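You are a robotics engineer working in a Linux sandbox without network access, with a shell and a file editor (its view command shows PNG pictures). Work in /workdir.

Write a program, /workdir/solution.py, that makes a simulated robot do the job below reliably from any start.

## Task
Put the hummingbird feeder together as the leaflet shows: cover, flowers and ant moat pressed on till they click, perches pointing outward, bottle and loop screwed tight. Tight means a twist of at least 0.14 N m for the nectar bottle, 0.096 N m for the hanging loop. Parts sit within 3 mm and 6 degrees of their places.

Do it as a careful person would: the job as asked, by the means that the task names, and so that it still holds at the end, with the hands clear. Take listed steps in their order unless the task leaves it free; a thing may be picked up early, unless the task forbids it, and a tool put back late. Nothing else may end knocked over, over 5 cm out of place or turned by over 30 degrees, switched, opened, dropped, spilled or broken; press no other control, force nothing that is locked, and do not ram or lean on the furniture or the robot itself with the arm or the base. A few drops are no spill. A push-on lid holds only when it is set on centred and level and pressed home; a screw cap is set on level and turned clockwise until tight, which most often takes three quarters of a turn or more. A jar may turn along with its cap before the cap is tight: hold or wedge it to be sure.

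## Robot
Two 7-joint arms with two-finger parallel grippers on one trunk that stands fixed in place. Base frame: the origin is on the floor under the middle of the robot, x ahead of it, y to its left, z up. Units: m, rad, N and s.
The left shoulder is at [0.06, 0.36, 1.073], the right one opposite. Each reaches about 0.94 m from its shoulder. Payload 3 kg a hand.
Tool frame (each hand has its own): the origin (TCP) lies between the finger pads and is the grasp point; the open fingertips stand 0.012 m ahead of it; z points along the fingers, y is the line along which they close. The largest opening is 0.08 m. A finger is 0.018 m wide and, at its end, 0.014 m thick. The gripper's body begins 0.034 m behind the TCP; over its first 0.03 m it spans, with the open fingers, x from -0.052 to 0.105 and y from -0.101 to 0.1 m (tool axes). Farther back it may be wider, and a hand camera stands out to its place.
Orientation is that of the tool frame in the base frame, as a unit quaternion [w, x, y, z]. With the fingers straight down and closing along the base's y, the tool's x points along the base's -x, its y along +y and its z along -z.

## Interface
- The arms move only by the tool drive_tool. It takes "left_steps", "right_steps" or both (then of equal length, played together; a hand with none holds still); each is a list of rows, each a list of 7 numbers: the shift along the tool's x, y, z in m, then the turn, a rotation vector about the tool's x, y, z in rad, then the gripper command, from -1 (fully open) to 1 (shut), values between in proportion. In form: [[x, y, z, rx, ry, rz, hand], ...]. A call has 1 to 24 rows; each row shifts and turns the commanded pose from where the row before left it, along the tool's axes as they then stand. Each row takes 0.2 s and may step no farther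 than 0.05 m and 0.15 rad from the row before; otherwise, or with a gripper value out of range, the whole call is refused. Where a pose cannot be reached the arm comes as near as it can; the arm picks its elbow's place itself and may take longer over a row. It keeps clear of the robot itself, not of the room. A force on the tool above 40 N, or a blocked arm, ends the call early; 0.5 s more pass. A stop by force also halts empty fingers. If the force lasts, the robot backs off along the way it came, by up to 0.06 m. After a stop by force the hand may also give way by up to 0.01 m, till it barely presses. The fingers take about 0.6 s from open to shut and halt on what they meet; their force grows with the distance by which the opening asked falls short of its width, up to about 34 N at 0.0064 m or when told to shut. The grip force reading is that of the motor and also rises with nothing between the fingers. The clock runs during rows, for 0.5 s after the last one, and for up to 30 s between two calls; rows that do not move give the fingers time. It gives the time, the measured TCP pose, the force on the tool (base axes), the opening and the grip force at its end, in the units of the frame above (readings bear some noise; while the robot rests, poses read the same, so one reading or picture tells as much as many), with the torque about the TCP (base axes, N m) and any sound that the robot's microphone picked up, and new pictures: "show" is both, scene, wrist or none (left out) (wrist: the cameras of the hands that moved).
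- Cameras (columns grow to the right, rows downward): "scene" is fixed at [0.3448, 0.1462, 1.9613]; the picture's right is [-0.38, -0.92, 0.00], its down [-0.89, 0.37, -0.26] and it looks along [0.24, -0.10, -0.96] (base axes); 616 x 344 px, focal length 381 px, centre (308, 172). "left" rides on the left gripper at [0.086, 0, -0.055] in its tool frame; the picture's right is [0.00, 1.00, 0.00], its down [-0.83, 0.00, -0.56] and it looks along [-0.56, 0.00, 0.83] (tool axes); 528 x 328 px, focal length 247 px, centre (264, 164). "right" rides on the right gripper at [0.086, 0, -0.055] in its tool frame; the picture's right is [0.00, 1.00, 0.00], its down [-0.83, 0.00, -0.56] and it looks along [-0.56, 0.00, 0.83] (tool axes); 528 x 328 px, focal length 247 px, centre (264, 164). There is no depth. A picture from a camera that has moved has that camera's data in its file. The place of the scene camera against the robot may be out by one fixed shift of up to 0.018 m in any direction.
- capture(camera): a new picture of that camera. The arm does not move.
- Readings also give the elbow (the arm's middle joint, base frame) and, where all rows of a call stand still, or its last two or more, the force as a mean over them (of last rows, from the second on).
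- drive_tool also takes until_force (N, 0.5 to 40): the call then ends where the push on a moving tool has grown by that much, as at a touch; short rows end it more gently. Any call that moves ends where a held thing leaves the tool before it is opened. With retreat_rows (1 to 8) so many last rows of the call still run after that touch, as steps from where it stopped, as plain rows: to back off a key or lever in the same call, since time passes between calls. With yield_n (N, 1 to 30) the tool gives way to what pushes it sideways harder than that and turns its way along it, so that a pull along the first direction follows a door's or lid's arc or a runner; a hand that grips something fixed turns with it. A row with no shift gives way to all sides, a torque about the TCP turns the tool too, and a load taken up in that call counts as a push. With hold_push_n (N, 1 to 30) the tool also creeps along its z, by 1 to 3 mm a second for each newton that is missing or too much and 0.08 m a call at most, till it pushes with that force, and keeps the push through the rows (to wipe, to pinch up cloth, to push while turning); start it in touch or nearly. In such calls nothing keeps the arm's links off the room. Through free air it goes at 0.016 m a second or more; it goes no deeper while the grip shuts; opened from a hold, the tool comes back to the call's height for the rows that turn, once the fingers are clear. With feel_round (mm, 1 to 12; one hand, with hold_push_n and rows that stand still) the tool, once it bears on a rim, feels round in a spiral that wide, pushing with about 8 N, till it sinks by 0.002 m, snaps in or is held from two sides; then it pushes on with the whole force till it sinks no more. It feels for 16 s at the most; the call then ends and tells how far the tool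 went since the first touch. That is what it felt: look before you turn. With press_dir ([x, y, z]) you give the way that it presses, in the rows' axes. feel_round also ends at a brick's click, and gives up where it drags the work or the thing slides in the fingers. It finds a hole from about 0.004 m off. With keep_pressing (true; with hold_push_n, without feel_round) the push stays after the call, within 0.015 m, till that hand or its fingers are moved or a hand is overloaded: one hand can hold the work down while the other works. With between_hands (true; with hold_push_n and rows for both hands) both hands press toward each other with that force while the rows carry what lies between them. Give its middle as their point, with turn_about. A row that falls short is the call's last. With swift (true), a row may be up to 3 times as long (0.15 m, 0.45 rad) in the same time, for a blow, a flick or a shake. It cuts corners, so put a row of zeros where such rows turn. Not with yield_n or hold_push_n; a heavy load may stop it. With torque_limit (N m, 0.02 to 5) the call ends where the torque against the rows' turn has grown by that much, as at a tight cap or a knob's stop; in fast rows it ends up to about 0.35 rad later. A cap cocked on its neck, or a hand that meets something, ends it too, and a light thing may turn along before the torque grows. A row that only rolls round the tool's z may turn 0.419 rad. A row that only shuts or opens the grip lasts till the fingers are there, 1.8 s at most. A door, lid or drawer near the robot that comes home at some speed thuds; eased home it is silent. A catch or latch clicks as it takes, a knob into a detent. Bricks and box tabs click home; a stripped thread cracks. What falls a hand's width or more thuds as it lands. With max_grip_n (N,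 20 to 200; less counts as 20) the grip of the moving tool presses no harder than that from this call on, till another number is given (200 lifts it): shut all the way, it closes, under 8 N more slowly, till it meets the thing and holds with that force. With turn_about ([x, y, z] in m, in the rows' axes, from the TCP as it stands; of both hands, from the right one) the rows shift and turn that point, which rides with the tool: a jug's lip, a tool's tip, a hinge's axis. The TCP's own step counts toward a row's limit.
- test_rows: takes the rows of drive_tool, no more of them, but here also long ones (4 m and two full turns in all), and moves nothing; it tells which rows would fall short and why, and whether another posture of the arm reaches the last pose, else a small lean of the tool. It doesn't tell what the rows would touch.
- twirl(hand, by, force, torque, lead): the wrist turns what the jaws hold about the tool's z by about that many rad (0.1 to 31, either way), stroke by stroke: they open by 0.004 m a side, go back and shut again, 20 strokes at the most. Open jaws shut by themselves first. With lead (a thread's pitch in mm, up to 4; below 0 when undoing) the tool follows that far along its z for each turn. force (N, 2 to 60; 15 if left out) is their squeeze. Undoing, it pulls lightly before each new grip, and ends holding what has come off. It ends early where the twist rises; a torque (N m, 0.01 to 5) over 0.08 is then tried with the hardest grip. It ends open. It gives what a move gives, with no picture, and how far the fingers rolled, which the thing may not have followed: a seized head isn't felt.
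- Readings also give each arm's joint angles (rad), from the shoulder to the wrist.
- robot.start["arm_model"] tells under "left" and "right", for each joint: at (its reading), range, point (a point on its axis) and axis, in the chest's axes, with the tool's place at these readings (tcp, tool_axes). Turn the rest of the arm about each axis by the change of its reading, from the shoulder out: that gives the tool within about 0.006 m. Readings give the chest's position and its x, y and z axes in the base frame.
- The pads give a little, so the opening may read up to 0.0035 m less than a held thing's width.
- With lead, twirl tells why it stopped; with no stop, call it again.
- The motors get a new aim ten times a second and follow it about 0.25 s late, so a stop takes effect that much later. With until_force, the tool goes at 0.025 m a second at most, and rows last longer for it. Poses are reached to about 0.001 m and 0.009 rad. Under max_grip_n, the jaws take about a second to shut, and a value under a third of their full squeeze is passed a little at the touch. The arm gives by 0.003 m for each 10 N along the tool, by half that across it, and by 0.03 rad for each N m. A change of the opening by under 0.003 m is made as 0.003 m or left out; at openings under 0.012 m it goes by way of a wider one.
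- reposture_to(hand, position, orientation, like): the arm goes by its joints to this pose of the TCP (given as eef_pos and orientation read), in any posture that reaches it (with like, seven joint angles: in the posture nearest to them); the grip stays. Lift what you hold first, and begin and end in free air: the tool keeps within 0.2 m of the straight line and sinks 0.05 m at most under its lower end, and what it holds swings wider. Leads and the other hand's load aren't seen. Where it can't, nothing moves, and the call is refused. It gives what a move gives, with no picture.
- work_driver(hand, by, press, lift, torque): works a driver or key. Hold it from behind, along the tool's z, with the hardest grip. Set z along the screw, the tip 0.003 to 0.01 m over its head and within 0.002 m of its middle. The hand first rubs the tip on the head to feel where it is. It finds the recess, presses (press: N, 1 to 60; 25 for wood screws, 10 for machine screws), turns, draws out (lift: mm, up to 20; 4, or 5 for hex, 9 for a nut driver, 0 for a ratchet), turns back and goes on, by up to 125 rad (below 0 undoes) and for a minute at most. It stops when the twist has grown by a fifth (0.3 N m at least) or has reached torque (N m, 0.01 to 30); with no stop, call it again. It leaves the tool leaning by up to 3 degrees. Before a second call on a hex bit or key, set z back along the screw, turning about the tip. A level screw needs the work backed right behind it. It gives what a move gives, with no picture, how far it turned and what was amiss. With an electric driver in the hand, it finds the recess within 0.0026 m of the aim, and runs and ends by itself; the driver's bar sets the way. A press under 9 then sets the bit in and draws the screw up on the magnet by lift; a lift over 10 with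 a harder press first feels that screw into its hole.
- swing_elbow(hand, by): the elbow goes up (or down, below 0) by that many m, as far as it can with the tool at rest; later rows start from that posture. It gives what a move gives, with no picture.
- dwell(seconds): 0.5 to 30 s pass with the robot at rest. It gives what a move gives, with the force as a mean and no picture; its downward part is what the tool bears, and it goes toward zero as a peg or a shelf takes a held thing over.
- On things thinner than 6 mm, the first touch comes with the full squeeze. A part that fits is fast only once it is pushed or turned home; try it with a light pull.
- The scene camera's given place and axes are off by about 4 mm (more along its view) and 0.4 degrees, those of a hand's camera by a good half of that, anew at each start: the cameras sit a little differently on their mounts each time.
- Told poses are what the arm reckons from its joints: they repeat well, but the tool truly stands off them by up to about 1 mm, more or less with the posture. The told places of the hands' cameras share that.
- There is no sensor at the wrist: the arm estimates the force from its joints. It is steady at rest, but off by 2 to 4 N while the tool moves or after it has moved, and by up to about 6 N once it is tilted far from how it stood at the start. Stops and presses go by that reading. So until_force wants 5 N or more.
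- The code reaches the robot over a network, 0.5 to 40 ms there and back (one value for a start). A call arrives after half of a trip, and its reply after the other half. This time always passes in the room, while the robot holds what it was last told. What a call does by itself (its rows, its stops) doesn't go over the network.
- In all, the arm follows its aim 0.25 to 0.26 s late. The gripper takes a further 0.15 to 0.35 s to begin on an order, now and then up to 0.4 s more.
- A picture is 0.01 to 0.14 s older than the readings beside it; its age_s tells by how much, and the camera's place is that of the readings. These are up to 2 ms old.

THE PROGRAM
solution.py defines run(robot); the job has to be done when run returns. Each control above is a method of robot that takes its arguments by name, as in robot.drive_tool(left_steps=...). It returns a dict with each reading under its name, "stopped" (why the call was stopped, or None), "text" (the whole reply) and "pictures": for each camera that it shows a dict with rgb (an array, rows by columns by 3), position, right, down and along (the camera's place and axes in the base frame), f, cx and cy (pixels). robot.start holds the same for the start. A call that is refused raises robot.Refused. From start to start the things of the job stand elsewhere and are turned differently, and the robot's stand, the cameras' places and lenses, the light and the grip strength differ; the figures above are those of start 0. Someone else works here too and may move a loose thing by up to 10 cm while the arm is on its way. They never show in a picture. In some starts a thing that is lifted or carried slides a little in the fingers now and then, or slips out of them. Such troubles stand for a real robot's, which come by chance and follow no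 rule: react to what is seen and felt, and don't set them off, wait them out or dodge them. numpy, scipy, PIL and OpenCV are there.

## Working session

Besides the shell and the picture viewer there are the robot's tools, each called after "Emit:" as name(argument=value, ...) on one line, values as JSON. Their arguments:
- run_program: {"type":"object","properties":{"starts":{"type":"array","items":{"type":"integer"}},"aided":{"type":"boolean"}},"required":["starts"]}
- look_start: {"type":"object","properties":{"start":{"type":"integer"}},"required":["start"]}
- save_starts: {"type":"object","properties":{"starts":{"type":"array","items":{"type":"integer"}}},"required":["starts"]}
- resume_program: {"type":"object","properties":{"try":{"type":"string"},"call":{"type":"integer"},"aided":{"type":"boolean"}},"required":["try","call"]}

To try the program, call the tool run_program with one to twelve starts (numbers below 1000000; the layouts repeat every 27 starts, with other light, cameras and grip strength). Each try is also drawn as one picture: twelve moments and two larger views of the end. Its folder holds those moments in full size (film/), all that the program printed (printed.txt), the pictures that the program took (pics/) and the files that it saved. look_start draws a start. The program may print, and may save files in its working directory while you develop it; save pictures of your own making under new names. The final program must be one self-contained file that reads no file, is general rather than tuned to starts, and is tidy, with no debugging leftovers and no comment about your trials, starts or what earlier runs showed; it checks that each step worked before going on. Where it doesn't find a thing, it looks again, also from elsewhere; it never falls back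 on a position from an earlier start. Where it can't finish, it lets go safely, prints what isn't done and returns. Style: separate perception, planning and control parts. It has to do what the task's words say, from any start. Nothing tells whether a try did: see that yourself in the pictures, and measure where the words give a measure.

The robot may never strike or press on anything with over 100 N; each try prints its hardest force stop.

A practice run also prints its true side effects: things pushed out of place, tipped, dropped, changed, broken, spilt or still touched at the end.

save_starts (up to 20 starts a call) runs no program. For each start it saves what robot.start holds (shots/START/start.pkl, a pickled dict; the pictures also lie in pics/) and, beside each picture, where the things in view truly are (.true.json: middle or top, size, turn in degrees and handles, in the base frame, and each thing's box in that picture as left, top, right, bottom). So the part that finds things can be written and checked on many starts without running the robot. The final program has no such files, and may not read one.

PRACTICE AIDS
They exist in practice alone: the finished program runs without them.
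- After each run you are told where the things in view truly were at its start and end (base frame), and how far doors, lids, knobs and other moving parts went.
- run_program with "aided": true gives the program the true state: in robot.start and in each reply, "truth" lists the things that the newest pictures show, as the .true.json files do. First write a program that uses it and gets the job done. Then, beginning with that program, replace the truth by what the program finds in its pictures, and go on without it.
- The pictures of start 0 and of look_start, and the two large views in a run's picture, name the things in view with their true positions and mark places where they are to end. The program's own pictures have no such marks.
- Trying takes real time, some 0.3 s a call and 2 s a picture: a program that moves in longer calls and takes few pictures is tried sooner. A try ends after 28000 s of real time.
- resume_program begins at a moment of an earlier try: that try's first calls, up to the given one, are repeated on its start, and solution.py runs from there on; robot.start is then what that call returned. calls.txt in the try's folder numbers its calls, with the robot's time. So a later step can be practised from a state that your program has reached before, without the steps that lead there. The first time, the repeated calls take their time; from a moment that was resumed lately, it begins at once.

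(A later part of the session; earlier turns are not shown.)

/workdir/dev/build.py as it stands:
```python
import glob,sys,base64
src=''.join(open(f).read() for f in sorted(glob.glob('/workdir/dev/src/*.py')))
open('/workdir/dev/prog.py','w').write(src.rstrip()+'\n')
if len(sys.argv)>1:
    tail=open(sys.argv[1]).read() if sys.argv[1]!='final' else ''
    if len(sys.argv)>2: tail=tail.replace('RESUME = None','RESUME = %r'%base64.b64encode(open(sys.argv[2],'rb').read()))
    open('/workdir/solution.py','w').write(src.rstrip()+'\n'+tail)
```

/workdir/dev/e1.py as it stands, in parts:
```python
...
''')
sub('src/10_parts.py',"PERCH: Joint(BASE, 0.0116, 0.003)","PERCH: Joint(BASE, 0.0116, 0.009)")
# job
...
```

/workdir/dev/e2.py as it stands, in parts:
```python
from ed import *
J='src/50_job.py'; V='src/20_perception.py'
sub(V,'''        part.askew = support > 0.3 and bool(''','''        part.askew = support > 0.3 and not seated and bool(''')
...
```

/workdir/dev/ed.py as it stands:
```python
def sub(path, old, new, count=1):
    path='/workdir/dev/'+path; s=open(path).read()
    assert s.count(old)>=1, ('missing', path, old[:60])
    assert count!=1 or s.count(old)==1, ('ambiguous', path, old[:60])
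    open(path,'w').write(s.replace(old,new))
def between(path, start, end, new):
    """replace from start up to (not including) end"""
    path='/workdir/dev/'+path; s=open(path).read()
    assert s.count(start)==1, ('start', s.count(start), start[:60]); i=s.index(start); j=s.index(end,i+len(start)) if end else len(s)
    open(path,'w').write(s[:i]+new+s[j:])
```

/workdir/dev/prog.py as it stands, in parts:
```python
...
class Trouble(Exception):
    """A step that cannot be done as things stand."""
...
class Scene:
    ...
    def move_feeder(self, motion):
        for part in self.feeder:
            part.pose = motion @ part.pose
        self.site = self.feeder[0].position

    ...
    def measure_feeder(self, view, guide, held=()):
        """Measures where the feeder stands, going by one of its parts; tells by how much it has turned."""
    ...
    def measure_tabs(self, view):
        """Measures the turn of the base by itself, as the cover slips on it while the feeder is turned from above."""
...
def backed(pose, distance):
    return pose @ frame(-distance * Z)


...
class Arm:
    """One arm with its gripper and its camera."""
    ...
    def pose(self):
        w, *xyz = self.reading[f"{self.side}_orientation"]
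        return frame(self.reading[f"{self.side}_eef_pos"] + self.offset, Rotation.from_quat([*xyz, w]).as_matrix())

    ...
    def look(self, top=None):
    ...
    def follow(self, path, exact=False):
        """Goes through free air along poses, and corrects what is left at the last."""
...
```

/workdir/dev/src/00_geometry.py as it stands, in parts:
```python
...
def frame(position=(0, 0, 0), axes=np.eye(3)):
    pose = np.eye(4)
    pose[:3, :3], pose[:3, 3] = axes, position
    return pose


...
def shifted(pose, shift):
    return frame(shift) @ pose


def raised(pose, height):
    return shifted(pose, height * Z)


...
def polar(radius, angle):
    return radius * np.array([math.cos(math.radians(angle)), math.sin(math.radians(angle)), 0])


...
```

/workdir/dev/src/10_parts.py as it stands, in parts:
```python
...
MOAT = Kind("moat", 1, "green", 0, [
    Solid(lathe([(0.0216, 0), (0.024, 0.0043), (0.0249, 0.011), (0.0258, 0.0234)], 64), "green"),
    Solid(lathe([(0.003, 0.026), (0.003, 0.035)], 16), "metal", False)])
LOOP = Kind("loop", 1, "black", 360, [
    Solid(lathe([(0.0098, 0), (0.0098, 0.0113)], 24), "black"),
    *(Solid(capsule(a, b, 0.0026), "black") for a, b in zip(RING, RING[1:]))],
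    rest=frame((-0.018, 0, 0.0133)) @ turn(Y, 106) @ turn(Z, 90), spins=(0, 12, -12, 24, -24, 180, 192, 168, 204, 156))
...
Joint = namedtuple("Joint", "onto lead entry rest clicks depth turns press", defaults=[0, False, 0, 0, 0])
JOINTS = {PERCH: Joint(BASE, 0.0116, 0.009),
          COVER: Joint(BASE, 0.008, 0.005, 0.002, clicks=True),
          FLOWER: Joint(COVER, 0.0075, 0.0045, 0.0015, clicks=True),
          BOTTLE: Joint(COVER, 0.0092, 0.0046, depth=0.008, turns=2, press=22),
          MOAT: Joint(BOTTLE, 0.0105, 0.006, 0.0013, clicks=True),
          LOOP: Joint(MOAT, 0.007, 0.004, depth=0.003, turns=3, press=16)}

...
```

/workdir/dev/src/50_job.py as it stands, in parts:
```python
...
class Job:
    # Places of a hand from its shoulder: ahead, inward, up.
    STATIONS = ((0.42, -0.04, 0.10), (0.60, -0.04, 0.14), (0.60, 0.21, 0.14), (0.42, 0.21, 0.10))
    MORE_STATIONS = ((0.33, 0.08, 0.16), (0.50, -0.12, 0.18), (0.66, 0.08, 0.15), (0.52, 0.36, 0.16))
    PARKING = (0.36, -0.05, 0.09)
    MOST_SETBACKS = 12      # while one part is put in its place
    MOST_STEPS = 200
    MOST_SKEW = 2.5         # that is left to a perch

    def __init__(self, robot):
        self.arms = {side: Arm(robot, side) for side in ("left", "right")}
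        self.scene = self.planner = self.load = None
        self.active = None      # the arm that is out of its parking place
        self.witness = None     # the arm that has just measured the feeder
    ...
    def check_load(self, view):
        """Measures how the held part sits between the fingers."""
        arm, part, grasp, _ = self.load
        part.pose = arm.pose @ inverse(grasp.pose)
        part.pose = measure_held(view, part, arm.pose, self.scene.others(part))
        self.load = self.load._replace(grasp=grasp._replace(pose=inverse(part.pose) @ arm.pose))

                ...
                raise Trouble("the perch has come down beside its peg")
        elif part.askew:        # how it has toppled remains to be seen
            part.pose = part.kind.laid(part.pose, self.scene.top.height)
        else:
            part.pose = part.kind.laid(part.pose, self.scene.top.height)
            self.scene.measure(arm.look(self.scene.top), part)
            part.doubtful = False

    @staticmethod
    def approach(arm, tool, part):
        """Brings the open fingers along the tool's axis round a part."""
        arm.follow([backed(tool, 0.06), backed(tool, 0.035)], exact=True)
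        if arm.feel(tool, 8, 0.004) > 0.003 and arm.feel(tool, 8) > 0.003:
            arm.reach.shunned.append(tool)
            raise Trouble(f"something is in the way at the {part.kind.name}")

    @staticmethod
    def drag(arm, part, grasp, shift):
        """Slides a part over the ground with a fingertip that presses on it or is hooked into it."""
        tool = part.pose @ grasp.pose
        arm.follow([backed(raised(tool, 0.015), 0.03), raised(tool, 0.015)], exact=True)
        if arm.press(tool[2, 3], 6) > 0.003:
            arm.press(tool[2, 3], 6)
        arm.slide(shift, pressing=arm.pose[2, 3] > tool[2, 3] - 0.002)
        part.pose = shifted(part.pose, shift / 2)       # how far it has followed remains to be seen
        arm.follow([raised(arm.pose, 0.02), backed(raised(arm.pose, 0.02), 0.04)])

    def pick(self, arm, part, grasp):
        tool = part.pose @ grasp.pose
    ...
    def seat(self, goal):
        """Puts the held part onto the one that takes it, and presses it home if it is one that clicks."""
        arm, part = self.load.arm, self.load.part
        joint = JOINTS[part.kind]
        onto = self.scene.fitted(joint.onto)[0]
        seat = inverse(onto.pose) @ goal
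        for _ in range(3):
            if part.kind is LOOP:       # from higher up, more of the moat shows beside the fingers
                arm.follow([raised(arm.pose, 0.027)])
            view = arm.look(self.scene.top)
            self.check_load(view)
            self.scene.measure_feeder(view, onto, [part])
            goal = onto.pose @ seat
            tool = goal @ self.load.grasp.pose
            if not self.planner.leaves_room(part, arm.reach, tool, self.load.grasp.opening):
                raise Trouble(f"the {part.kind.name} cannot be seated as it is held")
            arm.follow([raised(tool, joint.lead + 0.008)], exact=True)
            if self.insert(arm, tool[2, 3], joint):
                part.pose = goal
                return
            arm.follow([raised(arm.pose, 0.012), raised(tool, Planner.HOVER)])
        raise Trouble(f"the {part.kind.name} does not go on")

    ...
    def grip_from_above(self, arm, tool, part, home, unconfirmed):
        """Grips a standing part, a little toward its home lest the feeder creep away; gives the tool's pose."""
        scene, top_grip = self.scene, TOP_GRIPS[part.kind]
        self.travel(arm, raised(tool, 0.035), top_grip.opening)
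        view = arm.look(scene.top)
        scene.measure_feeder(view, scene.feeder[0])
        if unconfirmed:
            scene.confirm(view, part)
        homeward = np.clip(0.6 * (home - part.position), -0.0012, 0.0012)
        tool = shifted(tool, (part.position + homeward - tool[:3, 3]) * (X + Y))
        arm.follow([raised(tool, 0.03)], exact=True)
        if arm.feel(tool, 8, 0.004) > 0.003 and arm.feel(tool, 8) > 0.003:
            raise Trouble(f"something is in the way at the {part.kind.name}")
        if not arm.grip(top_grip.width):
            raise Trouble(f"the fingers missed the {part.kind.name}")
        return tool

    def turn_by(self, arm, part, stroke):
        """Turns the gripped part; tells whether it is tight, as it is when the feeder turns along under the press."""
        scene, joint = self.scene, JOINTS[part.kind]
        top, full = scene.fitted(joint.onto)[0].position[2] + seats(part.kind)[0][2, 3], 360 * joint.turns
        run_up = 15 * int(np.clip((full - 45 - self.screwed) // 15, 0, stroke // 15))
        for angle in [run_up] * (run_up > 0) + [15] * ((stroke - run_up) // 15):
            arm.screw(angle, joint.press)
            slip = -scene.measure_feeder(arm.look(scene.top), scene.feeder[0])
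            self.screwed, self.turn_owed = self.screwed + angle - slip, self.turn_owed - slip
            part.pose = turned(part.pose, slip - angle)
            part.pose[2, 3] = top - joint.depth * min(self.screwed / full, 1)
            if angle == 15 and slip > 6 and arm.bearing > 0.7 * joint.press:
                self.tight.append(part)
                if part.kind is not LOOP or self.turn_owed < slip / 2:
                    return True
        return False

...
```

```bash
cd /workdir/dev; python - <<'EOF'
from ed import sub
J='src/50_job.py'
sub(J,'''        for _ in range(3):
            if part.kind is LOOP:       # from higher up, more of the moat shows beside the fingers
                arm.follow([raised(arm.pose, 0.027)])
            view = arm.look(self.scene.top)
            self.check_load(view)
            self.scene.measure_feeder(view, onto, [part])
            goal = onto.pose @ seat
''','''        for attempt in range(3):
            if part.kind is LOOP:       # from higher up, more of the moat shows beside the fingers
                arm.follow([raised(arm.pose, 0.027)])
            view, last_seen = arm.look(self.scene.top), onto.position
            self.check_load(view)
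            self.scene.measure_feeder(view, onto, [part])
            if part.kind is LOOP and not attempt:       # its far rim alone tells no more than the look before the pick
                self.scene.move_feeder(frame((last_seen - onto.position) / 2))
            goal = onto.pose @ seat
''')
sub(J,'''            arm.follow([raised(tool, joint.lead + 0.008)], exact=True)
            if self.insert(''','''            if part.kind is LOOP:
                tool = raised(tool, self.gauge(arm, raised(tool, joint.lead)))
            arm.follow([raised(tool, joint.lead + 0.008)], exact=True)
            if self.insert(''')
sub(J,'''    @staticmethod
    def insert(arm, height, joint):''','''    @staticmethod
    def gauge(arm, touch):
        """Sets the rim of the loop's nut on the stud; tells how much higher than at the tool's pose they meet."""
        aside = backed(raised(touch, 0.008), 0.006)
        arm.follow([aside], exact=True)
        miss = arm.press(touch[2, 3] - 0.004, 6) - 0.004
        arm.follow([aside])
        if abs(miss) > 0.0045:
            raise Trouble("the moat's stud is not where it was")
        return miss

    @staticmethod
    def insert(arm, height, joint):''')
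sub(J,'''            slip = -scene.measure_feeder(arm.look(scene.top), scene.feeder[0])
''','''            view = arm.look(scene.top)
            slip = -scene.measure_feeder(view, scene.feeder[0])
''')
sub(J,'''                self.tight.append(part)
''','''                self.tight.append(part)
                scene.measure_tabs(view)
''')
sub('src/10_parts.py','LOOP: Joint(MOAT, 0.007, 0.004,','LOOP: Joint(MOAT, 0.006, 0.0035,')
EOF
cat > probe.py <<'EOF'


def run(robot):
    arm = Arm(robot, "right")
    arm.opening = 0
    joint = JOINTS[LOOP]
    def show(tag):
        r = robot.capture(camera="right")
        T = {t["name"]: t for t in r["truth"]}
        print(tag, "tcp", np.round(arm.pose[:3, 3], 4), *[(T[n]["centre"], T[n]["tilt"]) for n in ("ant moat", "hanging loop") if n in T])
        return T
    _press = arm.press
    def press(h, f):
        r = _press(h, f); print("   press", f, round(r * 1e3, 1)); return r
    arm.press = press
    tool = raised(arm.pose, -0.015)
    for k in range(4):
        try:
            miss = Job.gauge(arm, raised(tool, joint.lead))
        except Trouble as e:
            print(e); miss = 0
        T = show("gauge %.1f" % (miss * 1e3))
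        t = raised(tool, miss)
        arm.follow([raised(t, joint.lead + 0.008)], exact=True)
        ok = Job.insert(arm, t[2, 3], joint)
        show("insert %s over %.1f" % (ok, (arm.pose[2, 3] - t[2, 3]) * 1e3))
        arm.follow([raised(arm.pose, 0.014)])
        T = show("lifted")
        aim = (np.array(T["ant moat"]["centre"]) - T["hanging loop"]["centre"]) * (X + Y)
        tool = shifted(frame(arm.pose[:3, 3] * (X + Y) + tool[2, 3] * Z, tool[:3, :3]), aim + [0.0, 0.002, -0.002, 0][k] * tool[:3, 2] * (X + Y))
EOF
python build.py probe.py; cat ht.txt
```

```text
(no output)
```

Emit:
resume_program(try="045_start107", call=515, aided=true)

```text
start 107: the program ran to its end; ended at 1003 s after 72 calls; force stops 0; side effects: feeder hanger is still touched; picture: runs/048_start107/film.png
truly, at the start (base frame, m): feeder base middle [0.728, -0.193, 0.898], turned -89.0 degrees; feeder perch middle [0.868, -0.112, 0.893], turned -100.0 degrees; feeder perch middle [0.626, 0.163, 0.893], turned -160.0 degrees; feeder perch middle [0.736, 0.206, 0.893], turned -168.0 degrees; feeder perch middle [0.663, 0.24, 0.893], turned -110.0 degrees; feeder cover middle [0.667, 0.054, 0.898], turned -96.0 degrees; feeder flower middle [0.697, -0.071, 0.892], turned -72.0 degrees; feeder flower middle [0.609, -0.05, 0.892], turned -153.0 degrees; feeder flower middle [0.6, 0.343, 0.892], turned 135.0 degrees; feeder flower middle [0.591, 0.277, 0.892], turned 167.0 degrees; nectar bottle middle [0.878, -0.349, 0.913], turned -32.0 degrees; ant moat middle [0.691, -0.44, 0.902], turned 4.0 degrees; hanging loop middle [0.751, -0.372, 0.893], turned 102.0 degrees; feeder leaflet middle [0.871, 0.164, 1.018], turned -90.0 degrees
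truly, at the end (base frame, m): feeder base middle [0.654, 0.098, 0.898], turned 163.0 degrees; feeder perch middle [0.734, 0.073, 0.899], turned -18.0 degrees; feeder perch middle [0.629, 0.018, 0.899], turned -107.0 degrees; feeder perch middle [0.573, 0.123, 0.899], turned 163.0 degrees; feeder perch middle [0.679, 0.179, 0.899], turned 72.0 degrees; feeder cover middle [0.654, 0.098, 0.92], turned 164.0 degrees; feeder flower middle [0.641, 0.053, 0.923], turned -17.0 degrees; feeder flower middle [0.609, 0.11, 0.923], turned -160.0 degrees; feeder flower middle [0.666, 0.143, 0.923], turned 127.0 degrees; feeder flower middle [0.698, 0.086, 0.923], turned 129.0 degrees; nectar bottle middle [0.654, 0.098, 0.976], turned -77.0 degrees; ant moat middle [0.654, 0.098, 1.042], turned 113.0 degrees; hanging loop middle [0.654, 0.098, 1.088], turned -163.0 degrees; feeder leaflet middle [0.871, 0.164, 1.018], turned -90.0 degrees; ribbon drawer middle [0.708, 0.153, 0.754], slid to 0.0 (shut 0.0, open 0.28)
truly, parts that move: gift tag drawer slides from 0 (shut) to 280 (open) mm: 0 at the start, 0 to 0 on the way, 0 at the end; streamer drawer slides from 0 (shut) to 280 (open) mm: 0 at the start, 0 to 0 on the way, 0 at the end; ribbon drawer slides from 0 (shut) to 280 (open) mm: 0 at the start, 0 to 0 on the way, 0 at the end; balloon drawer slides from 0 (shut) to 280 (open) mm: 0 at the start, 0 to 0 on the way, 0 at the end
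   press 6 1.8
gauge -2.2 tcp [0.6692 0.0774 1.0741] ([0.662, 0.091, 1.042], 0) ([0.667, 0.083, 1.09], 1)
   press 6 5.8
   press 9 5.8
   press 9 0.0
insert True over 0.0 tcp [0.6664 0.0821 1.0578] ([0.658, 0.099, 1.042], 0) ([0.665, 0.087, 1.075], 3)
lifted tcp [0.6665 0.0819 1.0721] ([0.658, 0.099, 1.042], 0) ([0.665, 0.087, 1.089], 3)
   press 6 1.5
gauge -2.5 tcp [0.6621 0.089  1.0743] ([0.658, 0.099, 1.042], 0) ([0.66, 0.094, 1.091], 2)
   press 6 0.8
   press 9 0.8
insert True over 0.8 tcp [0.6596 0.0938 1.0583] ([0.657, 0.099, 1.042], 0) ([0.657, 0.099, 1.074], 0)
lifted tcp [0.6595 0.0937 1.0714] ([0.657, 0.099, 1.042], 0) ([0.657, 0.099, 1.088], 1)
   press 6 1.8
gauge -2.2 tcp [0.6609 0.0895 1.0744] ([0.657, 0.099, 1.042], 0) ([0.658, 0.095, 1.091], 0)
   press 6 6.1
   press 9 6.1
   press 9 0.3
insert True over 0.3 tcp [0.6585 0.0908 1.0581] ([0.656, 0.096, 1.042], 0) ([0.656, 0.096, 1.074], 1)
lifted tcp [0.6585 0.0908 1.0719] ([0.656, 0.096, 1.042], 0) ([0.656, 0.096, 1.088], 0)
   press 6 1.9
gauge -2.1 tcp [0.662  0.0833 1.0737] ([0.656, 0.096, 1.042], 0) ([0.66, 0.089, 1.09], 0)
   press 6 6.2
   press 9 6.2
   press 9 0.0
insert True over 0.0 tcp [0.6561 0.0925 1.0579] ([0.653, 0.098, 1.042], 0) ([0.654, 0.098, 1.074], 0)
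lifted tcp [0.6561 0.0922 1.0722] ([0.654, 0.098, 1.042], 0) ([0.654, 0.098, 1.088], 0)
```

```bash
cd /workdir; cp dev/solution_045.py solution.py; cat runs/048_start107/printed.txt | cut -c1-200; cat dev/ht.txt
```

```text
   press 6 1.8
gauge -2.2 tcp [0.6692 0.0774 1.0741] ([0.662, 0.091, 1.042], 0) ([0.667, 0.083, 1.09], 1)
   press 6 5.8
   press 9 5.8
   press 9 0.0
insert True over 0.0 tcp [0.6664 0.0821 1.0578] ([0.658, 0.099, 1.042], 0) ([0.665, 0.087, 1.075], 3)
lifted tcp [0.6665 0.0819 1.0721] ([0.658, 0.099, 1.042], 0) ([0.665, 0.087, 1.089], 3)
   press 6 1.5
gauge -2.5 tcp [0.6621 0.089  1.0743] ([0.658, 0.099, 1.042], 0) ([0.66, 0.094, 1.091], 2)
   press 6 0.8
   press 9 0.8
insert True over 0.8 tcp [0.6596 0.0938 1.0583] ([0.657, 0.099, 1.042], 0) ([0.657, 0.099, 1.074], 0)
lifted tcp [0.6595 0.0937 1.0714] ([0.657, 0.099, 1.042], 0) ([0.657, 0.099, 1.088], 1)
   press 6 1.8
gauge -2.2 tcp [0.6609 0.0895 1.0744] ([0.657, 0.099, 1.042], 0) ([0.658, 0.095, 1.091], 0)
   press 6 6.1
   press 9 6.1
   press 9 0.3
insert True over 0.3 tcp [0.6585 0.0908 1.0581] ([0.656, 0.096, 1.042], 0) ([0.656, 0.096, 1.074], 1)
lifted tcp [0.6585 0.0908 1.0719] ([0.656, 0.096, 1.042], 0) ([0.656, 0.096, 1.088], 0)
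   press 6 1.9
gauge -2.1 tcp [0.662  0.0833 1.0737] ([0.656, 0.096, 1.042], 0) ([0.66, 0.089, 1.09], 0)
   press 6 6.2
   press 9 6.2
   press 9 0.0
insert True over 0.0 tcp [0.6561 0.0925 1.0579] ([0.653, 0.098, 1.042], 0) ([0.654, 0.098, 1.074], 0)
lifted tcp [0.6561 0.0922 1.0722] ([0.654, 0.098, 1.042], 0) ([0.654, 0.098, 1.088], 0)
047_start107 522 skews [0.3, -0.1, 0.9, 2.3] stance 73 turn 45 -> 28 148s
047_start107 650 skews [-0.0, 0.7, 0.6, 5.6] stance 50 turn 20 -> 30 138s
043_start39 899 skews [-1.0, 5.5, -0.1, -0.5] stance 54 turn 20 -> 34 109s
043_start30 735 skews [0.2, -1.4, -0.0, 1.3] stance 48 turn 20 -> 28 77s
043_start42 1194 skews [1.0, 1.2, -1.5] stance 53 turn 10 -> 43 91s
```

```bash
cd /workdir/dev; python - <<'EOF'
from ed import sub
J='src/50_job.py'
sub(J,'for attempt in range(3):','for _ in range(3):')
sub(J,'''            if part.kind is LOOP and not attempt:       # its far rim''','''            if part.kind is LOOP:       # the moat's far rim''')
sub(J,'''                tool = raised(tool, self.gauge(arm, raised(tool, joint.lead)))
            arm.follow([raised(tool, joint.lead + 0.008)], exact=True)
''','''                tool = self.find_stud(arm, tool, joint)
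            else:
                arm.follow([raised(tool, joint.lead + 0.008)], exact=True)
''')
s=open(J).read(); a=s.index('    @staticmethod\n    def gauge'); b=s.index('    @staticmethod\n    def insert')
s=s[:a]+'''    @classmethod
    def find_stud(cls, arm, tool, joint):
        """Gauges the stud's height with the rim of the loop's nut, then dabs about till the nut drops on.

        Feeling round would drag the feeder along. Gives the tool's pose at which the loop is home.
        """
        arm.follow([backed(raised(tool, joint.lead + 0.008), 0.006)], exact=True)
        miss = arm.press(tool[2, 3] + 0.002, 6) + 0.002 - joint.lead
        for dab in cls.DABS if abs(miss) < 0.0045 else ():
            home = shifted(tool, dab + miss * Z)
            arm.follow([raised(arm.pose, 0.003), raised(home, joint.lead + 0.003)], exact=True)
            if any(arm.press(home[2, 3], force) < joint.entry for force in (6, 9)):
                return home
        raise Trouble("the moat's stud is not where it was")

'''+s[b:]
s=s.replace('''    MOST_SETBACKS = 12 ''','''    DABS = sorted((0.002 * (i * X + j * polar(1, 60)) for i in range(-2, 3) for j in range(-2, 3) if abs(i + j) <= 2),
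                  key=np.linalg.norm)       # from the aim, where the loop is tried on its stud
    MOST_SETBACKS = 12 ''')
open(J,'w').write(s)
EOF
sed -n '/    def seat(/,/    def release/p' src/50_job.py; cat > probe.py <<'EOF'


def run(robot):
    arm = Arm(robot, "right")
    arm.opening = 0
    joint = JOINTS[LOOP]
    def show(tag):
        r = robot.capture(camera="right")
        T = {t["name"]: t for t in r["truth"]}
        print(tag, "tcp", np.round(arm.pose[:3, 3], 4), *[(T[n]["centre"], T[n]["tilt"]) for n in ("ant moat", "hanging loop") if n in T])
        return T
    _press = arm.press
    log = []
    def press(h, f):
        r = _press(h, f); log.append("%d:%.1f" % (f, r * 1e3)); return r
    arm.press = press
    tool = raised(arm.pose, -0.015)
    z, y = tool[:3, 2] * (X + Y), tool[:3, 1] * (X + Y)
    for error in (0.003 * z, 0.003 * y, -0.002 * y - 0.002 * z, 0.0015 * z - 0.0015 * y, 0 * z):
        try:
            t = Job.find_stud(arm, tool, joint)
            ok = Job.insert(arm, t[2, 3], joint)
        except Trouble as e:
            ok = str(e)
        print(" ".join(log)); log.clear()
        show("insert %s" % ok)
        arm.follow([raised(arm.pose, 0.014)])
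        T = show("lifted")
        aim = (np.array(T["ant moat"]["centre"]) - T["hanging loop"]["centre"]) * (X + Y) * (ok is not True)
        tool = shifted(frame(arm.pose[:3, 3] * (X + Y) + tool[2, 3] * Z, tool[:3, :3]), aim + error)
EOF
python build.py probe.py
```

```text
    def seat(self, goal):
        """Puts the held part onto the one that takes it, and presses it home if it is one that clicks."""
        arm, part = self.load.arm, self.load.part
        joint = JOINTS[part.kind]
        onto = self.scene.fitted(joint.onto)[0]
        seat = inverse(onto.pose) @ goal
        for _ in range(3):
            if part.kind is LOOP:       # from higher up, more of the moat shows beside the fingers
                arm.follow([raised(arm.pose, 0.027)])
            view, last_seen = arm.look(self.scene.top), onto.position
            self.check_load(view)
            self.scene.measure_feeder(view, onto, [part])
            if part.kind is LOOP:       # the moat's far rim alone tells no more than the look before the pick
                self.scene.move_feeder(frame((last_seen - onto.position) / 2))
            goal = onto.pose @ seat
            tool = goal @ self.load.grasp.pose
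            if not self.planner.leaves_room(part, arm.reach, tool, self.load.grasp.opening):
                raise Trouble(f"the {part.kind.name} cannot be seated as it is held")
            if part.kind is LOOP:
                tool = self.find_stud(arm, tool, joint)
            else:
                arm.follow([raised(tool, joint.lead + 0.008)], exact=True)
            if self.insert(arm, tool[2, 3], joint):
                part.pose = goal
                return
            arm.follow([raised(arm.pose, 0.012), raised(tool, Planner.HOVER)])
        raise Trouble(f"the {part.kind.name} does not go on")

    @classmethod
    def find_stud(cls, arm, tool, joint):
        """Gauges the stud's height with the rim of the loop's nut, then dabs about till the nut drops on.

        Feeling round would drag the feeder along. Gives the tool's pose at which the loop is home.
        """
        arm.follow([backed(raised(tool, joint.lead + 0.008), 0.006)], exact=True)
        miss = arm.press(tool[2, 3] + 0.002, 6) + 0.002 - joint.lead
        for dab in cls.DABS if abs(miss) < 0.0045 else ():
            home = shifted(tool, dab + miss * Z)
            arm.follow([raised(arm.pose, 0.003), raised(home, joint.lead + 0.003)], exact=True)
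            if any(arm.press(home[2, 3], force) < joint.entry for force in (6, 9)):
                return home
        raise Trouble("the moat's stud is not where it was")

    @staticmethod
    def insert(arm, height, joint):
        """Lowers the tool to the height at which the part is home; tells whether the part went on."""
        arm.clicked, rest = False, height + joint.rest
        if all(arm.press(rest, force) > joint.entry - joint.rest for force in (6, 9)):
            arm.search()
            if arm.pose[2, 3] > height + joint.entry and not arm.clicked:
                return False
        if not joint.clicks:
            if arm.press(rest, 9) > 0.0015:
                arm.press(rest, 16)
            return True
        for force in (14, 21, 28, 34):
            if not arm.clicked:
                arm.press(height, force)
        return arm.clicked

    def release(self):
```

Emit:
resume_program(try="045_start107", call=515, aided=true)

```text
start 107: the program ran to its end; ended at 1169 s after 230 calls; force stops 0; side effects: feeder hanger is still touched; picture: runs/049_start107/film.png
truly, at the start (base frame, m): feeder base middle [0.728, -0.193, 0.898], turned -89.0 degrees; feeder perch middle [0.868, -0.112, 0.893], turned -100.0 degrees; feeder perch middle [0.626, 0.163, 0.893], turned -160.0 degrees; feeder perch middle [0.736, 0.206, 0.893], turned -168.0 degrees; feeder perch middle [0.663, 0.24, 0.893], turned -110.0 degrees; feeder cover middle [0.667, 0.054, 0.898], turned -96.0 degrees; feeder flower middle [0.697, -0.071, 0.892], turned -72.0 degrees; feeder flower middle [0.609, -0.05, 0.892], turned -153.0 degrees; feeder flower middle [0.6, 0.343, 0.892], turned 135.0 degrees; feeder flower middle [0.591,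 0.277, 0.892], turned 167.0 degrees; nectar bottle middle [0.878, -0.349, 0.913], turned -32.0 degrees; ant moat middle [0.691, -0.44, 0.902], turned 4.0 degrees; hanging loop middle [0.751, -0.372, 0.893], turned 102.0 degrees; feeder leaflet middle [0.871, 0.164, 1.018], turned -90.0 degrees
truly, at the end (base frame, m): feeder base middle [0.663, 0.089, 0.898], turned 163.0 degrees; feeder perch middle [0.744, 0.065, 0.899], turned -16.0 degrees; feeder perch middle [0.638, 0.008, 0.899], turned -107.0 degrees; feeder perch middle [0.582, 0.114, 0.899], turned 164.0 degrees; feeder perch middle [0.688, 0.17, 0.899], turned 73.0 degrees; feeder cover middle [0.663, 0.089, 0.92], turned 165.0 degrees; feeder flower middle [0.651, 0.044, 0.923], turned -16.0 degrees; feeder flower middle [0.618, 0.101, 0.923], turned -159.0 degrees; feeder flower middle [0.675, 0.134, 0.923], turned 128.0 degrees; feeder flower middle [0.708, 0.077, 0.923], turned 129.0 degrees; nectar bottle middle [0.663, 0.089, 0.976], turned -76.0 degrees; ant moat middle [0.663, 0.089, 1.042], turned 113.0 degrees; hanging loop middle [0.663, 0.089, 1.089], turned -163.0 degrees; feeder leaflet middle [0.871, 0.164, 1.018], turned -90.0 degrees; ribbon drawer middle [0.708, 0.153, 0.754], slid to 0.0 (shut 0.0, open 0.28)
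truly, parts that move: ribbon drawer slides from 0 (shut) to 280 (open) mm: 0 at the start, 0 to 0 on the way, 0 at the end
6:1.8 6:6.1 9:6.1 6:0.3 6:0.2 9:0.2
insert True tcp [0.6652 0.0856 1.058 ] ([0.663, 0.091, 1.042], 0) ([0.663, 0.091, 1.074], 0)
lifted tcp [0.6651 0.0856 1.0728] ([0.663, 0.091, 1.042], 0) ([0.663, 0.091, 1.089], 0)
6:1.7 6:6.2 9:6.2 6:6.1 9:6.1 6:6.2 9:6.2 6:6.2 9:6.2 6:6.3 9:6.3 6:6.3 9:6.3 6:6.3 9:6.3 6:6.3 9:6.3 6:6.3 9:6.2 6:6.3 9:6.3 6:6.1 9:6.1 6:6.2 9:6.2 6:6.1 9:6.1 6:6.1 9:6.1 6:0.4 6:0.4 9:0.4
insert True tcp [0.6655 0.0853 1.0581] ([0.663, 0.091, 1.042], 0) ([0.663, 0.091, 1.074], 0)
lifted tcp [0.6654 0.0854 1.0712] ([0.663, 0.091, 1.042], 0) ([0.663, 0.091, 1.087], 0)
6:1.9 6:6.0 9:6.0 6:5.8 9:5.8 6:5.9 9:5.9 6:6.1 9:6.1 6:0.4 6:0.4 9:0.2
insert True tcp [0.6668 0.0852 1.0581] ([0.664, 0.09, 1.042], 0) ([0.664, 0.091, 1.074], 0)
lifted tcp [0.6663 0.0856 1.0723] ([0.664, 0.09, 1.042], 0) ([0.664, 0.091, 1.088], 0)
6:1.8 6:6.2 9:6.2 6:6.0 9:6.0 6:6.3 9:6.3 6:6.1 9:6.0 6:6.1 9:6.0 6:0.5 6:0.5 9:0.5
insert True tcp [0.6664 0.0847 1.0583] ([0.664, 0.09, 1.042], 0) ([0.664, 0.09, 1.074], 0)
lifted tcp [0.6666 0.0847 1.0716] ([0.664, 0.09, 1.042], 0) ([0.664, 0.09, 1.088], 0)
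6:2.0 6:5.9 9:5.9 6:5.8 9:5.8 6:0.2 6:0.2 9:0.1
insert True tcp [0.6658 0.0842 1.0581] ([0.663, 0.089, 1.042], 0) ([0.663, 0.089, 1.074], 0)
lifted tcp [0.6654 0.084  1.0728] ([0.663, 0.089, 1.042], 0) ([0.663, 0.089, 1.089], 0)
```

```bash
cd /workdir; cp dev/solution_045.py solution.py
```

```text
(no output)
```

```bash
cd /workdir/dev; python - <<'EOF'
from ed import sub
sub('src/50_job.py','''    DABS = sorted((0.002 * (i * X + j * polar(1, 60)) for i in range(-2, 3) for j in range(-2, 3) if abs(i + j) <= 2),
                  key=np.linalg.norm)       # from the aim, where the loop is tried on its stud
''','''    # Places about the aim at which the loop is tried on its stud, the nearest first.
    DABS = sorted((polar(0.0017 * i, 0) + polar(0.0017 * j, 60) for i in range(-3, 4) for j in range(-3, 4)),
                  key=np.linalg.norm)[:31]
''')
EOF
python build.py; python -c "
from prog import *
print(np.round(np.linalg.norm(Job.DABS,axis=1)*1e3,1))"; python build.py tail.py ../runs/047_start107/s0495.pkl; sed -n '/    def tighten/,/    def nudge/p' src/50_job.py
```

```text
[0.  1.7 1.7 1.7 1.7 1.7 1.7 2.9 2.9 2.9 2.9 2.9 2.9 3.4 3.4 3.4 3.4 3.4
 3.4 4.5 4.5 4.5 4.5 4.5 4.5 4.5 4.5 4.5 4.5 4.5 4.5]
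    def tighten(self, part):
        """Screws a part on from above, stroke by stroke."""
        kind, joint, home = part.kind, JOINTS[part.kind], part.position.copy()
        unconfirmed = kind is LOOP      # it is easily knocked off till its thread has taken
        self.turn_owed = self.planner.handy_turn() if kind is LOOP else 0
        while self.screwed < 360 * (joint.turns + 2):
            reach, tool, stroke = self.planner.screwing(part, self.active and self.active.reach)
            arm = self.arms[reach.side]
            tool = self.grip_from_above(arm, tool, part, home, unconfirmed)
            unconfirmed = False
            try:
                if self.turn_by(arm, part, stroke):
                    return
            finally:
                arm.unhand(TOP_GRIPS[kind].opening, joint.press)
                arm.follow([raised(frame(tool[:3, 3], arm.pose[:3, :3]), 0.035)])
        raise Trouble(f"the {kind.name} does not come tight")

    def grip_from_above(self, arm, tool, part, home, unconfirmed):
        """Grips a standing part, a little toward its home lest the feeder creep away; gives the tool's pose."""
        scene, top_grip = self.scene, TOP_GRIPS[part.kind]
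        self.travel(arm, raised(tool, 0.035), top_grip.opening)
        view = arm.look(scene.top)
        scene.measure_feeder(view, scene.feeder[0])
        if unconfirmed:
            scene.confirm(view, part)
        homeward = np.clip(0.6 * (home - part.position), -0.0012, 0.0012)
        tool = shifted(tool, (part.position + homeward - tool[:3, 3]) * (X + Y))
        arm.follow([raised(tool, 0.03)], exact=True)
        if arm.feel(tool, 8, 0.004) > 0.003 and arm.feel(tool, 8) > 0.003:
            raise Trouble(f"something is in the way at the {part.kind.name}")
        if not arm.grip(top_grip.width):
            raise Trouble(f"the fingers missed the {part.kind.name}")
        return tool

    def turn_by(self, arm, part, stroke):
        """Turns the gripped part; tells whether it is tight, as it is when the feeder turns along under the press."""
        scene, joint = self.scene, JOINTS[part.kind]
        top, full = scene.fitted(joint.onto)[0].position[2] + seats(part.kind)[0][2, 3], 360 * joint.turns
        run_up = 15 * int(np.clip((full - 45 - self.screwed) // 15, 0, stroke // 15))
        for angle in [run_up] * (run_up > 0) + [15] * ((stroke - run_up) // 15):
            arm.screw(angle, joint.press)
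            view = arm.look(scene.top)
            slip = -scene.measure_feeder(view, scene.feeder[0])
            self.screwed, self.turn_owed = self.screwed + angle - slip, self.turn_owed - slip
            part.pose = turned(part.pose, slip - angle)
            part.pose[2, 3] = top - joint.depth * min(self.screwed / full, 1)
            if angle == 15 and slip > 6 and arm.bearing > 0.7 * joint.press:
                self.tight.append(part)
                scene.measure_tabs(view)
                if part.kind is not LOOP or self.turn_owed < slip / 2:
                    return True
        return False

    # ------------------------------------------------------------ the last touch

    def trim(self, perch):
        """Looks whether a perch, which has some play on its peg, still points straight out; nudges it till it does."""
        scene, shortfalls, way = self.scene, Counter(), None        # of the nudges so far, by their way
        reach, outlook = self.planner.outlook(perch, self.active and self.active.reach)
        for tries_left in reversed(range(7)):
            scene.confirm(*self.look_from(self.arms[reach.side], [outlook]), perch)
            skew = scene.skew(perch)
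            shortfalls[way] -= skew
            way = -np.sign(skew)
            if abs(skew) < self.MOST_SKEW or not tries_left or not self.nudge(perch, way, shortfalls[way] - skew):
                break
        self.trimmed.append(perch)

    def nudge(self, perch, way, angle):
```

Emit:
resume_program(try="047_start107", call=495, aided=true)

```text
start 107: the program ran to its end; ended at 1488 s after 264 calls; force stops 0; side effects: none; picture: runs/050_start107/film.png
truly, at the start (base frame, m): feeder base middle [0.728, -0.193, 0.898], turned -89.0 degrees; feeder perch middle [0.868, -0.112, 0.893], turned -100.0 degrees; feeder perch middle [0.626, 0.163, 0.893], turned -160.0 degrees; feeder perch middle [0.736, 0.206, 0.893], turned -168.0 degrees; feeder perch middle [0.663, 0.24, 0.893], turned -110.0 degrees; feeder cover middle [0.667, 0.054, 0.898], turned -96.0 degrees; feeder flower middle [0.697, -0.071, 0.892], turned -72.0 degrees; feeder flower middle [0.609, -0.05, 0.892], turned -153.0 degrees; feeder flower middle [0.6, 0.343, 0.892], turned 135.0 degrees; feeder flower middle [0.591, 0.277, 0.892], turned 167.0 degrees; nectar bottle middle [0.878, -0.349, 0.913], turned -32.0 degrees; ant moat middle [0.691, -0.44, 0.902], turned 4.0 degrees; hanging loop middle [0.751, -0.372, 0.893], turned 102.0 degrees; feeder leaflet middle [0.871, 0.164, 1.018], turned -90.0 degrees
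truly, at the end (base frame, m): feeder base middle [0.675, 0.081, 0.898], turned 119.0 degrees; feeder perch middle [0.716, 0.008, 0.899], turned -59.0 degrees; feeder perch middle [0.601, 0.041, 0.899], turned -151.0 degrees; feeder perch middle [0.749, 0.121, 0.899], turned 25.0 degrees; feeder perch middle [0.635, 0.155, 0.899], turned 119.0 degrees; feeder cover middle [0.675, 0.081, 0.92], turned 121.0 degrees; feeder flower middle [0.635, 0.057, 0.923], turned 14.0 degrees; feeder flower middle [0.651, 0.121, 0.923], turned 155.0 degrees; feeder flower middle [0.715, 0.105, 0.923], turned 82.0 degrees; feeder flower middle [0.699, 0.041, 0.923], turned 84.0 degrees; nectar bottle middle [0.675, 0.081, 0.976], turned -119.0 degrees
truly, parts that move: gift tag drawer slides from 0 (shut) to 280 (open) mm: 0 at the start, 0 to 0 on the way, 0 at the end; streamer drawer slides from 0 (shut) to 280 (open) mm: 0 at the start, 0 to 0 on the way, 0 at the end; ribbon drawer slides from 0 (shut) to 280 (open) mm: 0 at the start, 0 to 0 on the way, 0 at the end; balloon drawer slides from 0 (shut) to 280 (open) mm: 0 at the start, 0 to 0 on the way, 0 at the end
[759] DONE setbacks 0 t1783
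```

```bash
cd /workdir; cp dev/solution_045.py solution.py; grep -v "feeder base turn -\?0\.\|screw" runs/050_start107/log.txt | cut -c1-130 | head -120
```

```text
[495] MOVE right loop seat cost 2.4 [ 0.747 -0.374] -> [0.669 0.085] pitch 20 t970
[497]  feeder cover turn -0.1 [0.6699 0.0866 0.906 ] err [ 0.9  0.6 -0. ] yaw -0.4 tilt 0/0 0.72/321
[497] MOVE right loop seat cost 2.4 [ 0.747 -0.374] -> [0.67  0.087] pitch 20 t975
[500]  measure loop err [-0.7  0.  -1.1] yaw 0.2 tilt 106/106 0.83/221 0.83/220 0.83/220
[511]  held [3.2 0.6 0.7] [-2.4  0.1  0.2] w 0.019 err [ 1.4 -1.7 -2.8] yaw -0.2 tilt 0/0 0.91/225 0.24/195 0.36/205
[511]  feeder moat turn -0.0 [0.674  0.0826 1.0235] err [ 5.  -3.4 -1. ] yaw -0.1 tilt 0/0 0.77/53
[516]   press 6 3.5 False
[521]   press 6 0.2 False
[522]   press 6 0.1 False
[523]   press 9 0.1 False
[527]  feeder moat turn -0.0 [0.6727 0.0816 1.0235] err [ 2.7 -3.4 -1. ] yaw -0.1 tilt 0/0 0.76/133
[527]  confirm err [ 2.7 -3.4 -1.9] yaw -0.1 tilt 0/0 rel 43.6 0.65/239
[530]  feeder moat turn -0.0 [0.6724 0.0864 1.0235] err [ 2.4  1.4 -1. ] yaw 0.3 tilt 0/0 0.66/162
[530]  confirm err [ 2.4  1.4 -1.9] yaw -1.3 tilt 0/0 rel 41.9 0.53/148
[538]  feeder base turn -3.5 [0.6756 0.0875 0.884 ] err [ 1.6  0.5 -1.1] yaw 1.3 tilt 0/0 0.86/369
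[613]  feeder base turn -2.1 [0.677  0.0822 0.884 ] err [ 1.   0.2 -1.1] yaw 1.2 tilt 0/0 0.71/373
[634]  feeder base turn -1.8 [0.6754 0.0811 0.884 ] err [ 1.4  1.1 -1.1] yaw 1.1 tilt 0/0 0.79/358
[636]  feeder base turn -9.9 [0.6754 0.0811 0.884 ] err [ 1.4  1.1 -1.1] yaw 1.2 tilt 0/0 0.81/355
[638]  feeder base turn -8.4 [0.6756 0.0816 0.884 ] err [ 1.6  0.6 -1.1] yaw -0.3 tilt 0/0 0.94/17 0.88/349
[640]  feeder base turn -8.7 [0.6756 0.0818 0.884 ] err [ 1.6  0.8 -1.1] yaw -0.8 tilt 0/0 0.94/16 0.80/359
[642]  feeder base turn -8.6 [0.6761 0.0822 0.884 ] err [ 1.1  0.2 -1.1] yaw -0.3 tilt 0/0 0.90/20 0.81/361
[645] TRIM [0.64  0.147 0.89 ] skew 0.3
[647]  confirm err [ 1.   0.7 -0.7] yaw 0.3 tilt 0/0 rel 2.7 0.72/110 0.72/109 0.72/110
[649]  confirm err [ 0.9  0.6 -0.7] yaw -0.2 tilt 0/0 rel 2.2 0.90/130 0.90/129 0.90/130
[656]   nudge True -2.7 left 0.001
[658]  confirm err [ 1.4  0.6 -0.7] yaw 0.1 tilt 0/0 rel 0.5 0.80/105 0.80/105 0.80/105
[658]  trimmed skew 0.5
[658] TRIM [0.61  0.046 0.89 ] skew -0.1
[661]  confirm err [ 0.8 -0.  -0.7] yaw -0.5 tilt 0/0 rel 2.8 0.76/133 0.77/133 0.76/133
[664]  confirm err [ 1.7  0.4 -0.7] yaw -0.5 tilt 0/0 rel 2.6 0.81/135 0.82/135 0.82/135
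[671]   nudge True -2.8 left 0.08
[674]  confirm err [ 0.2  0.5 -0.7] yaw -0.6 tilt 0/0 rel -0.2 0.75/129 0.74/129 0.75/129
[674]  trimmed skew -0.2
[674] TRIM [0.639 0.145 0.89 ] skew 0.5
[677]  confirm err [ 1.4  0.3 -0.7] yaw 0.2 tilt 0/0 rel 0.6 0.81/109 0.79/109 0.81/109
[677]  trimmed skew 0.6
[677] TRIM [0.741 0.116 0.89 ] skew 0.9
[679]  confirm err [ 0.1  0.8 -0.7] yaw 0.4 tilt 0/0 rel 2.6 0.66/109 0.66/109 0.66/109
[682]  confirm err [ 3.1 -0.7 -0.7] yaw -0.4 tilt 0/0 rel 2.3 0.79/146 0.79/146 0.78/146
[688]   nudge True -2.6 left 0.08
[691]  confirm err [ 1.1  0.9 -0.7] yaw 0.5 tilt 0/0 rel -2.6 0.69/108 0.69/108 0.68/109
[691]   nudge False 2.6 left 0.08
[691]  trimmed skew -2.6
[691] TRIM [0.641 0.146 0.89 ] skew 0.6
[693]  confirm err [ 0.6  0.2 -0.7] yaw -0.5 tilt 0/0 rel 0.5 0.78/109 0.75/109 0.78/109
[693]  trimmed skew 0.5
[693] TRIM [0.612 0.047 0.89 ] skew -0.2
[696]  confirm err [ 0.7  0.4 -0.7] yaw -0.2 tilt 0/0 rel -0.6 0.73/132 0.73/132 0.74/131
[696]  trimmed skew -0.6
[696] TRIM [0.712 0.014 0.89 ] skew 2.3
[700]  confirm err [ 0.6  0.6 -0.7] yaw -0.2 tilt 0/0 rel 7.3 0.79/132 0.79/133 0.40/137
[704]  confirm err [-0.3  0.8 -0.7] yaw 0.1 tilt 0/0 rel 6.8 0.73/156 0.72/156 0.74/155
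[711]   nudge True -7.3 right 0.08
[713]    call swing_elbow left [-0.5 -0.7  0.3  2.4  0.2  1.4 -0.3]
[716]  confirm err [ 1.5  0.1 -0.7] yaw -1.2 tilt 0/0 rel -3.2 0.78/134 0.78/133 0.77/134
[720]  confirm err [ 0.6 -0.5 -0.7] yaw -0.0 tilt 0/0 rel -1.2 0.78/130 0.78/130 0.78/130
[727]   nudge True 3.2 right 0.04
[731]  confirm err [ 1.4  0.2 -0.7] yaw -0.4 tilt 0/0 rel 2.8 0.79/135 0.79/135 0.78/135
[736]  confirm err [ 0.2  0.1 -0.7] yaw 0.0 tilt 0/0 rel 2.8 0.86/129 0.86/129 0.86/129
[743]   nudge True 0.4 right 0.08
[745]    call swing_elbow left [-0.3 -0.6  0.1  2.4  0.1  1.3 -0.2]
[748]  confirm err [ 0.7 -0.1 -0.7] yaw -0.5 tilt 0/0 rel 1.7 0.80/130 0.80/130 0.80/130
[748]  trimmed skew 1.7
[748] TRIM [0.641 0.145 0.89 ] skew 0.5
[751]  confirm err [ 0.5  0.3 -0.7] yaw -0.3 tilt 0/0 rel 0.4 0.81/108 0.79/108 0.81/108
[751]  trimmed skew 0.4
[751] TRIM [0.612 0.048 0.89 ] skew -0.6
[754]  confirm err [ 0.7  0.7 -0.7] yaw -0.8 tilt 0/0 rel -0.1 0.74/133 0.74/133 0.74/133
[754]  trimmed skew -0.1
[754] TRIM [0.74  0.116 0.89 ] skew -2.6
[757]  confirm err [ 0.9  0.3 -0.7] yaw 0.1 tilt 0/0 rel -3.3 0.69/107 0.69/107 0.69/108
[757]   nudge False 3.3 left 0.08
[757]  trimmed skew -3.3
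[759] DONE setbacks 0 t1783
```

```bash
cd /workdir/dev; cp -r src src_bak11; python build.py final; wc -l ../solution.py; python -c "import ast;ast.parse(open('/workdir/solution.py').read())"; ls; python -m pyflakes ../solution.py 2>&1 | head
```

```text
2489 ../solution.py
a.png
a1.py
a2.py
a3.py
aim.py
b.png
b1.py
b2.py
b3.py
build.py
c1.py
c2.py
caps.py
crop.py
d1.py
d2.py
d3.py
d4.py
d5.py
e1.py
e10.py
e2.py
e3.py
e4.py
e5.py
e6.py
e7.py
e8.py
e9.py
ed.py
f1.py
f10.py
f11.py
f12.py
f2.py
f3.py
f4.py
f5.py
f6.py
f7.py
f8.py
f9.py
fit0.py
g1.py
g2.py
g3.py
g4.py
g5.py
h1.py
h2.py
h3.py
ht.py
ht.txt
i1.py
i2.py
i3.py
i4.py
i5.py
i6.py
i7.py
i8.py
i9.py
last.py
lastscrew.py
ld.py
lg.py
lib0.py
lib1.py
m1.py
m2.py
m3.py
m4.py
m5.py
o0.txt
o1.py
o1.txt
o2.txt
p_elbow.py
p_trim.py
pics.py
probe.py
prog.py
prog_old.py
q1.py
q1a.txt
q1b.txt
q2.py
q3.py
q4.py
q5.py
q6.py
q7.py
q8.py
r1.py
r2.py
r3.py
r4.py
r5.py
r5a.txt
r5b.txt
r6.py
resume.pkl
rs.py
s0.txt
s1.txt
scene0.png
scene1.png
scene2.png
sheet.py
smoke.py
solution_045.py
src
src_bak1
src_bak10
src_bak11
src_bak2
src_bak3
src_bak4
src_bak5
src_bak6
src_bak7
src_bak8
src_bak9
st.py
stance.py
sv.py
t1.py
t107.py
t107b.py
t2.py
t3.py
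t4.py
t5.py
t6.py
t7.py
t8.py
tab.py
tabtest.py
tail.py
trimtest.py
trimtest2.py
v1.py
v2.py
v3.py
v4.py
v5.py
v6.py
verdict.py
x1.pkl
x1.py
x2.pkl
x2.py
x3.pkl
x3.py
x3full.py
x4.py
x5.pkl
x5.py
y1.py
y2.py
z1.py
z10.py
z2.py
z3.py
z4.py
z5.py
z6.py
z7.py
z8.py
z9.py
python3.13: No module named pyflakes
```

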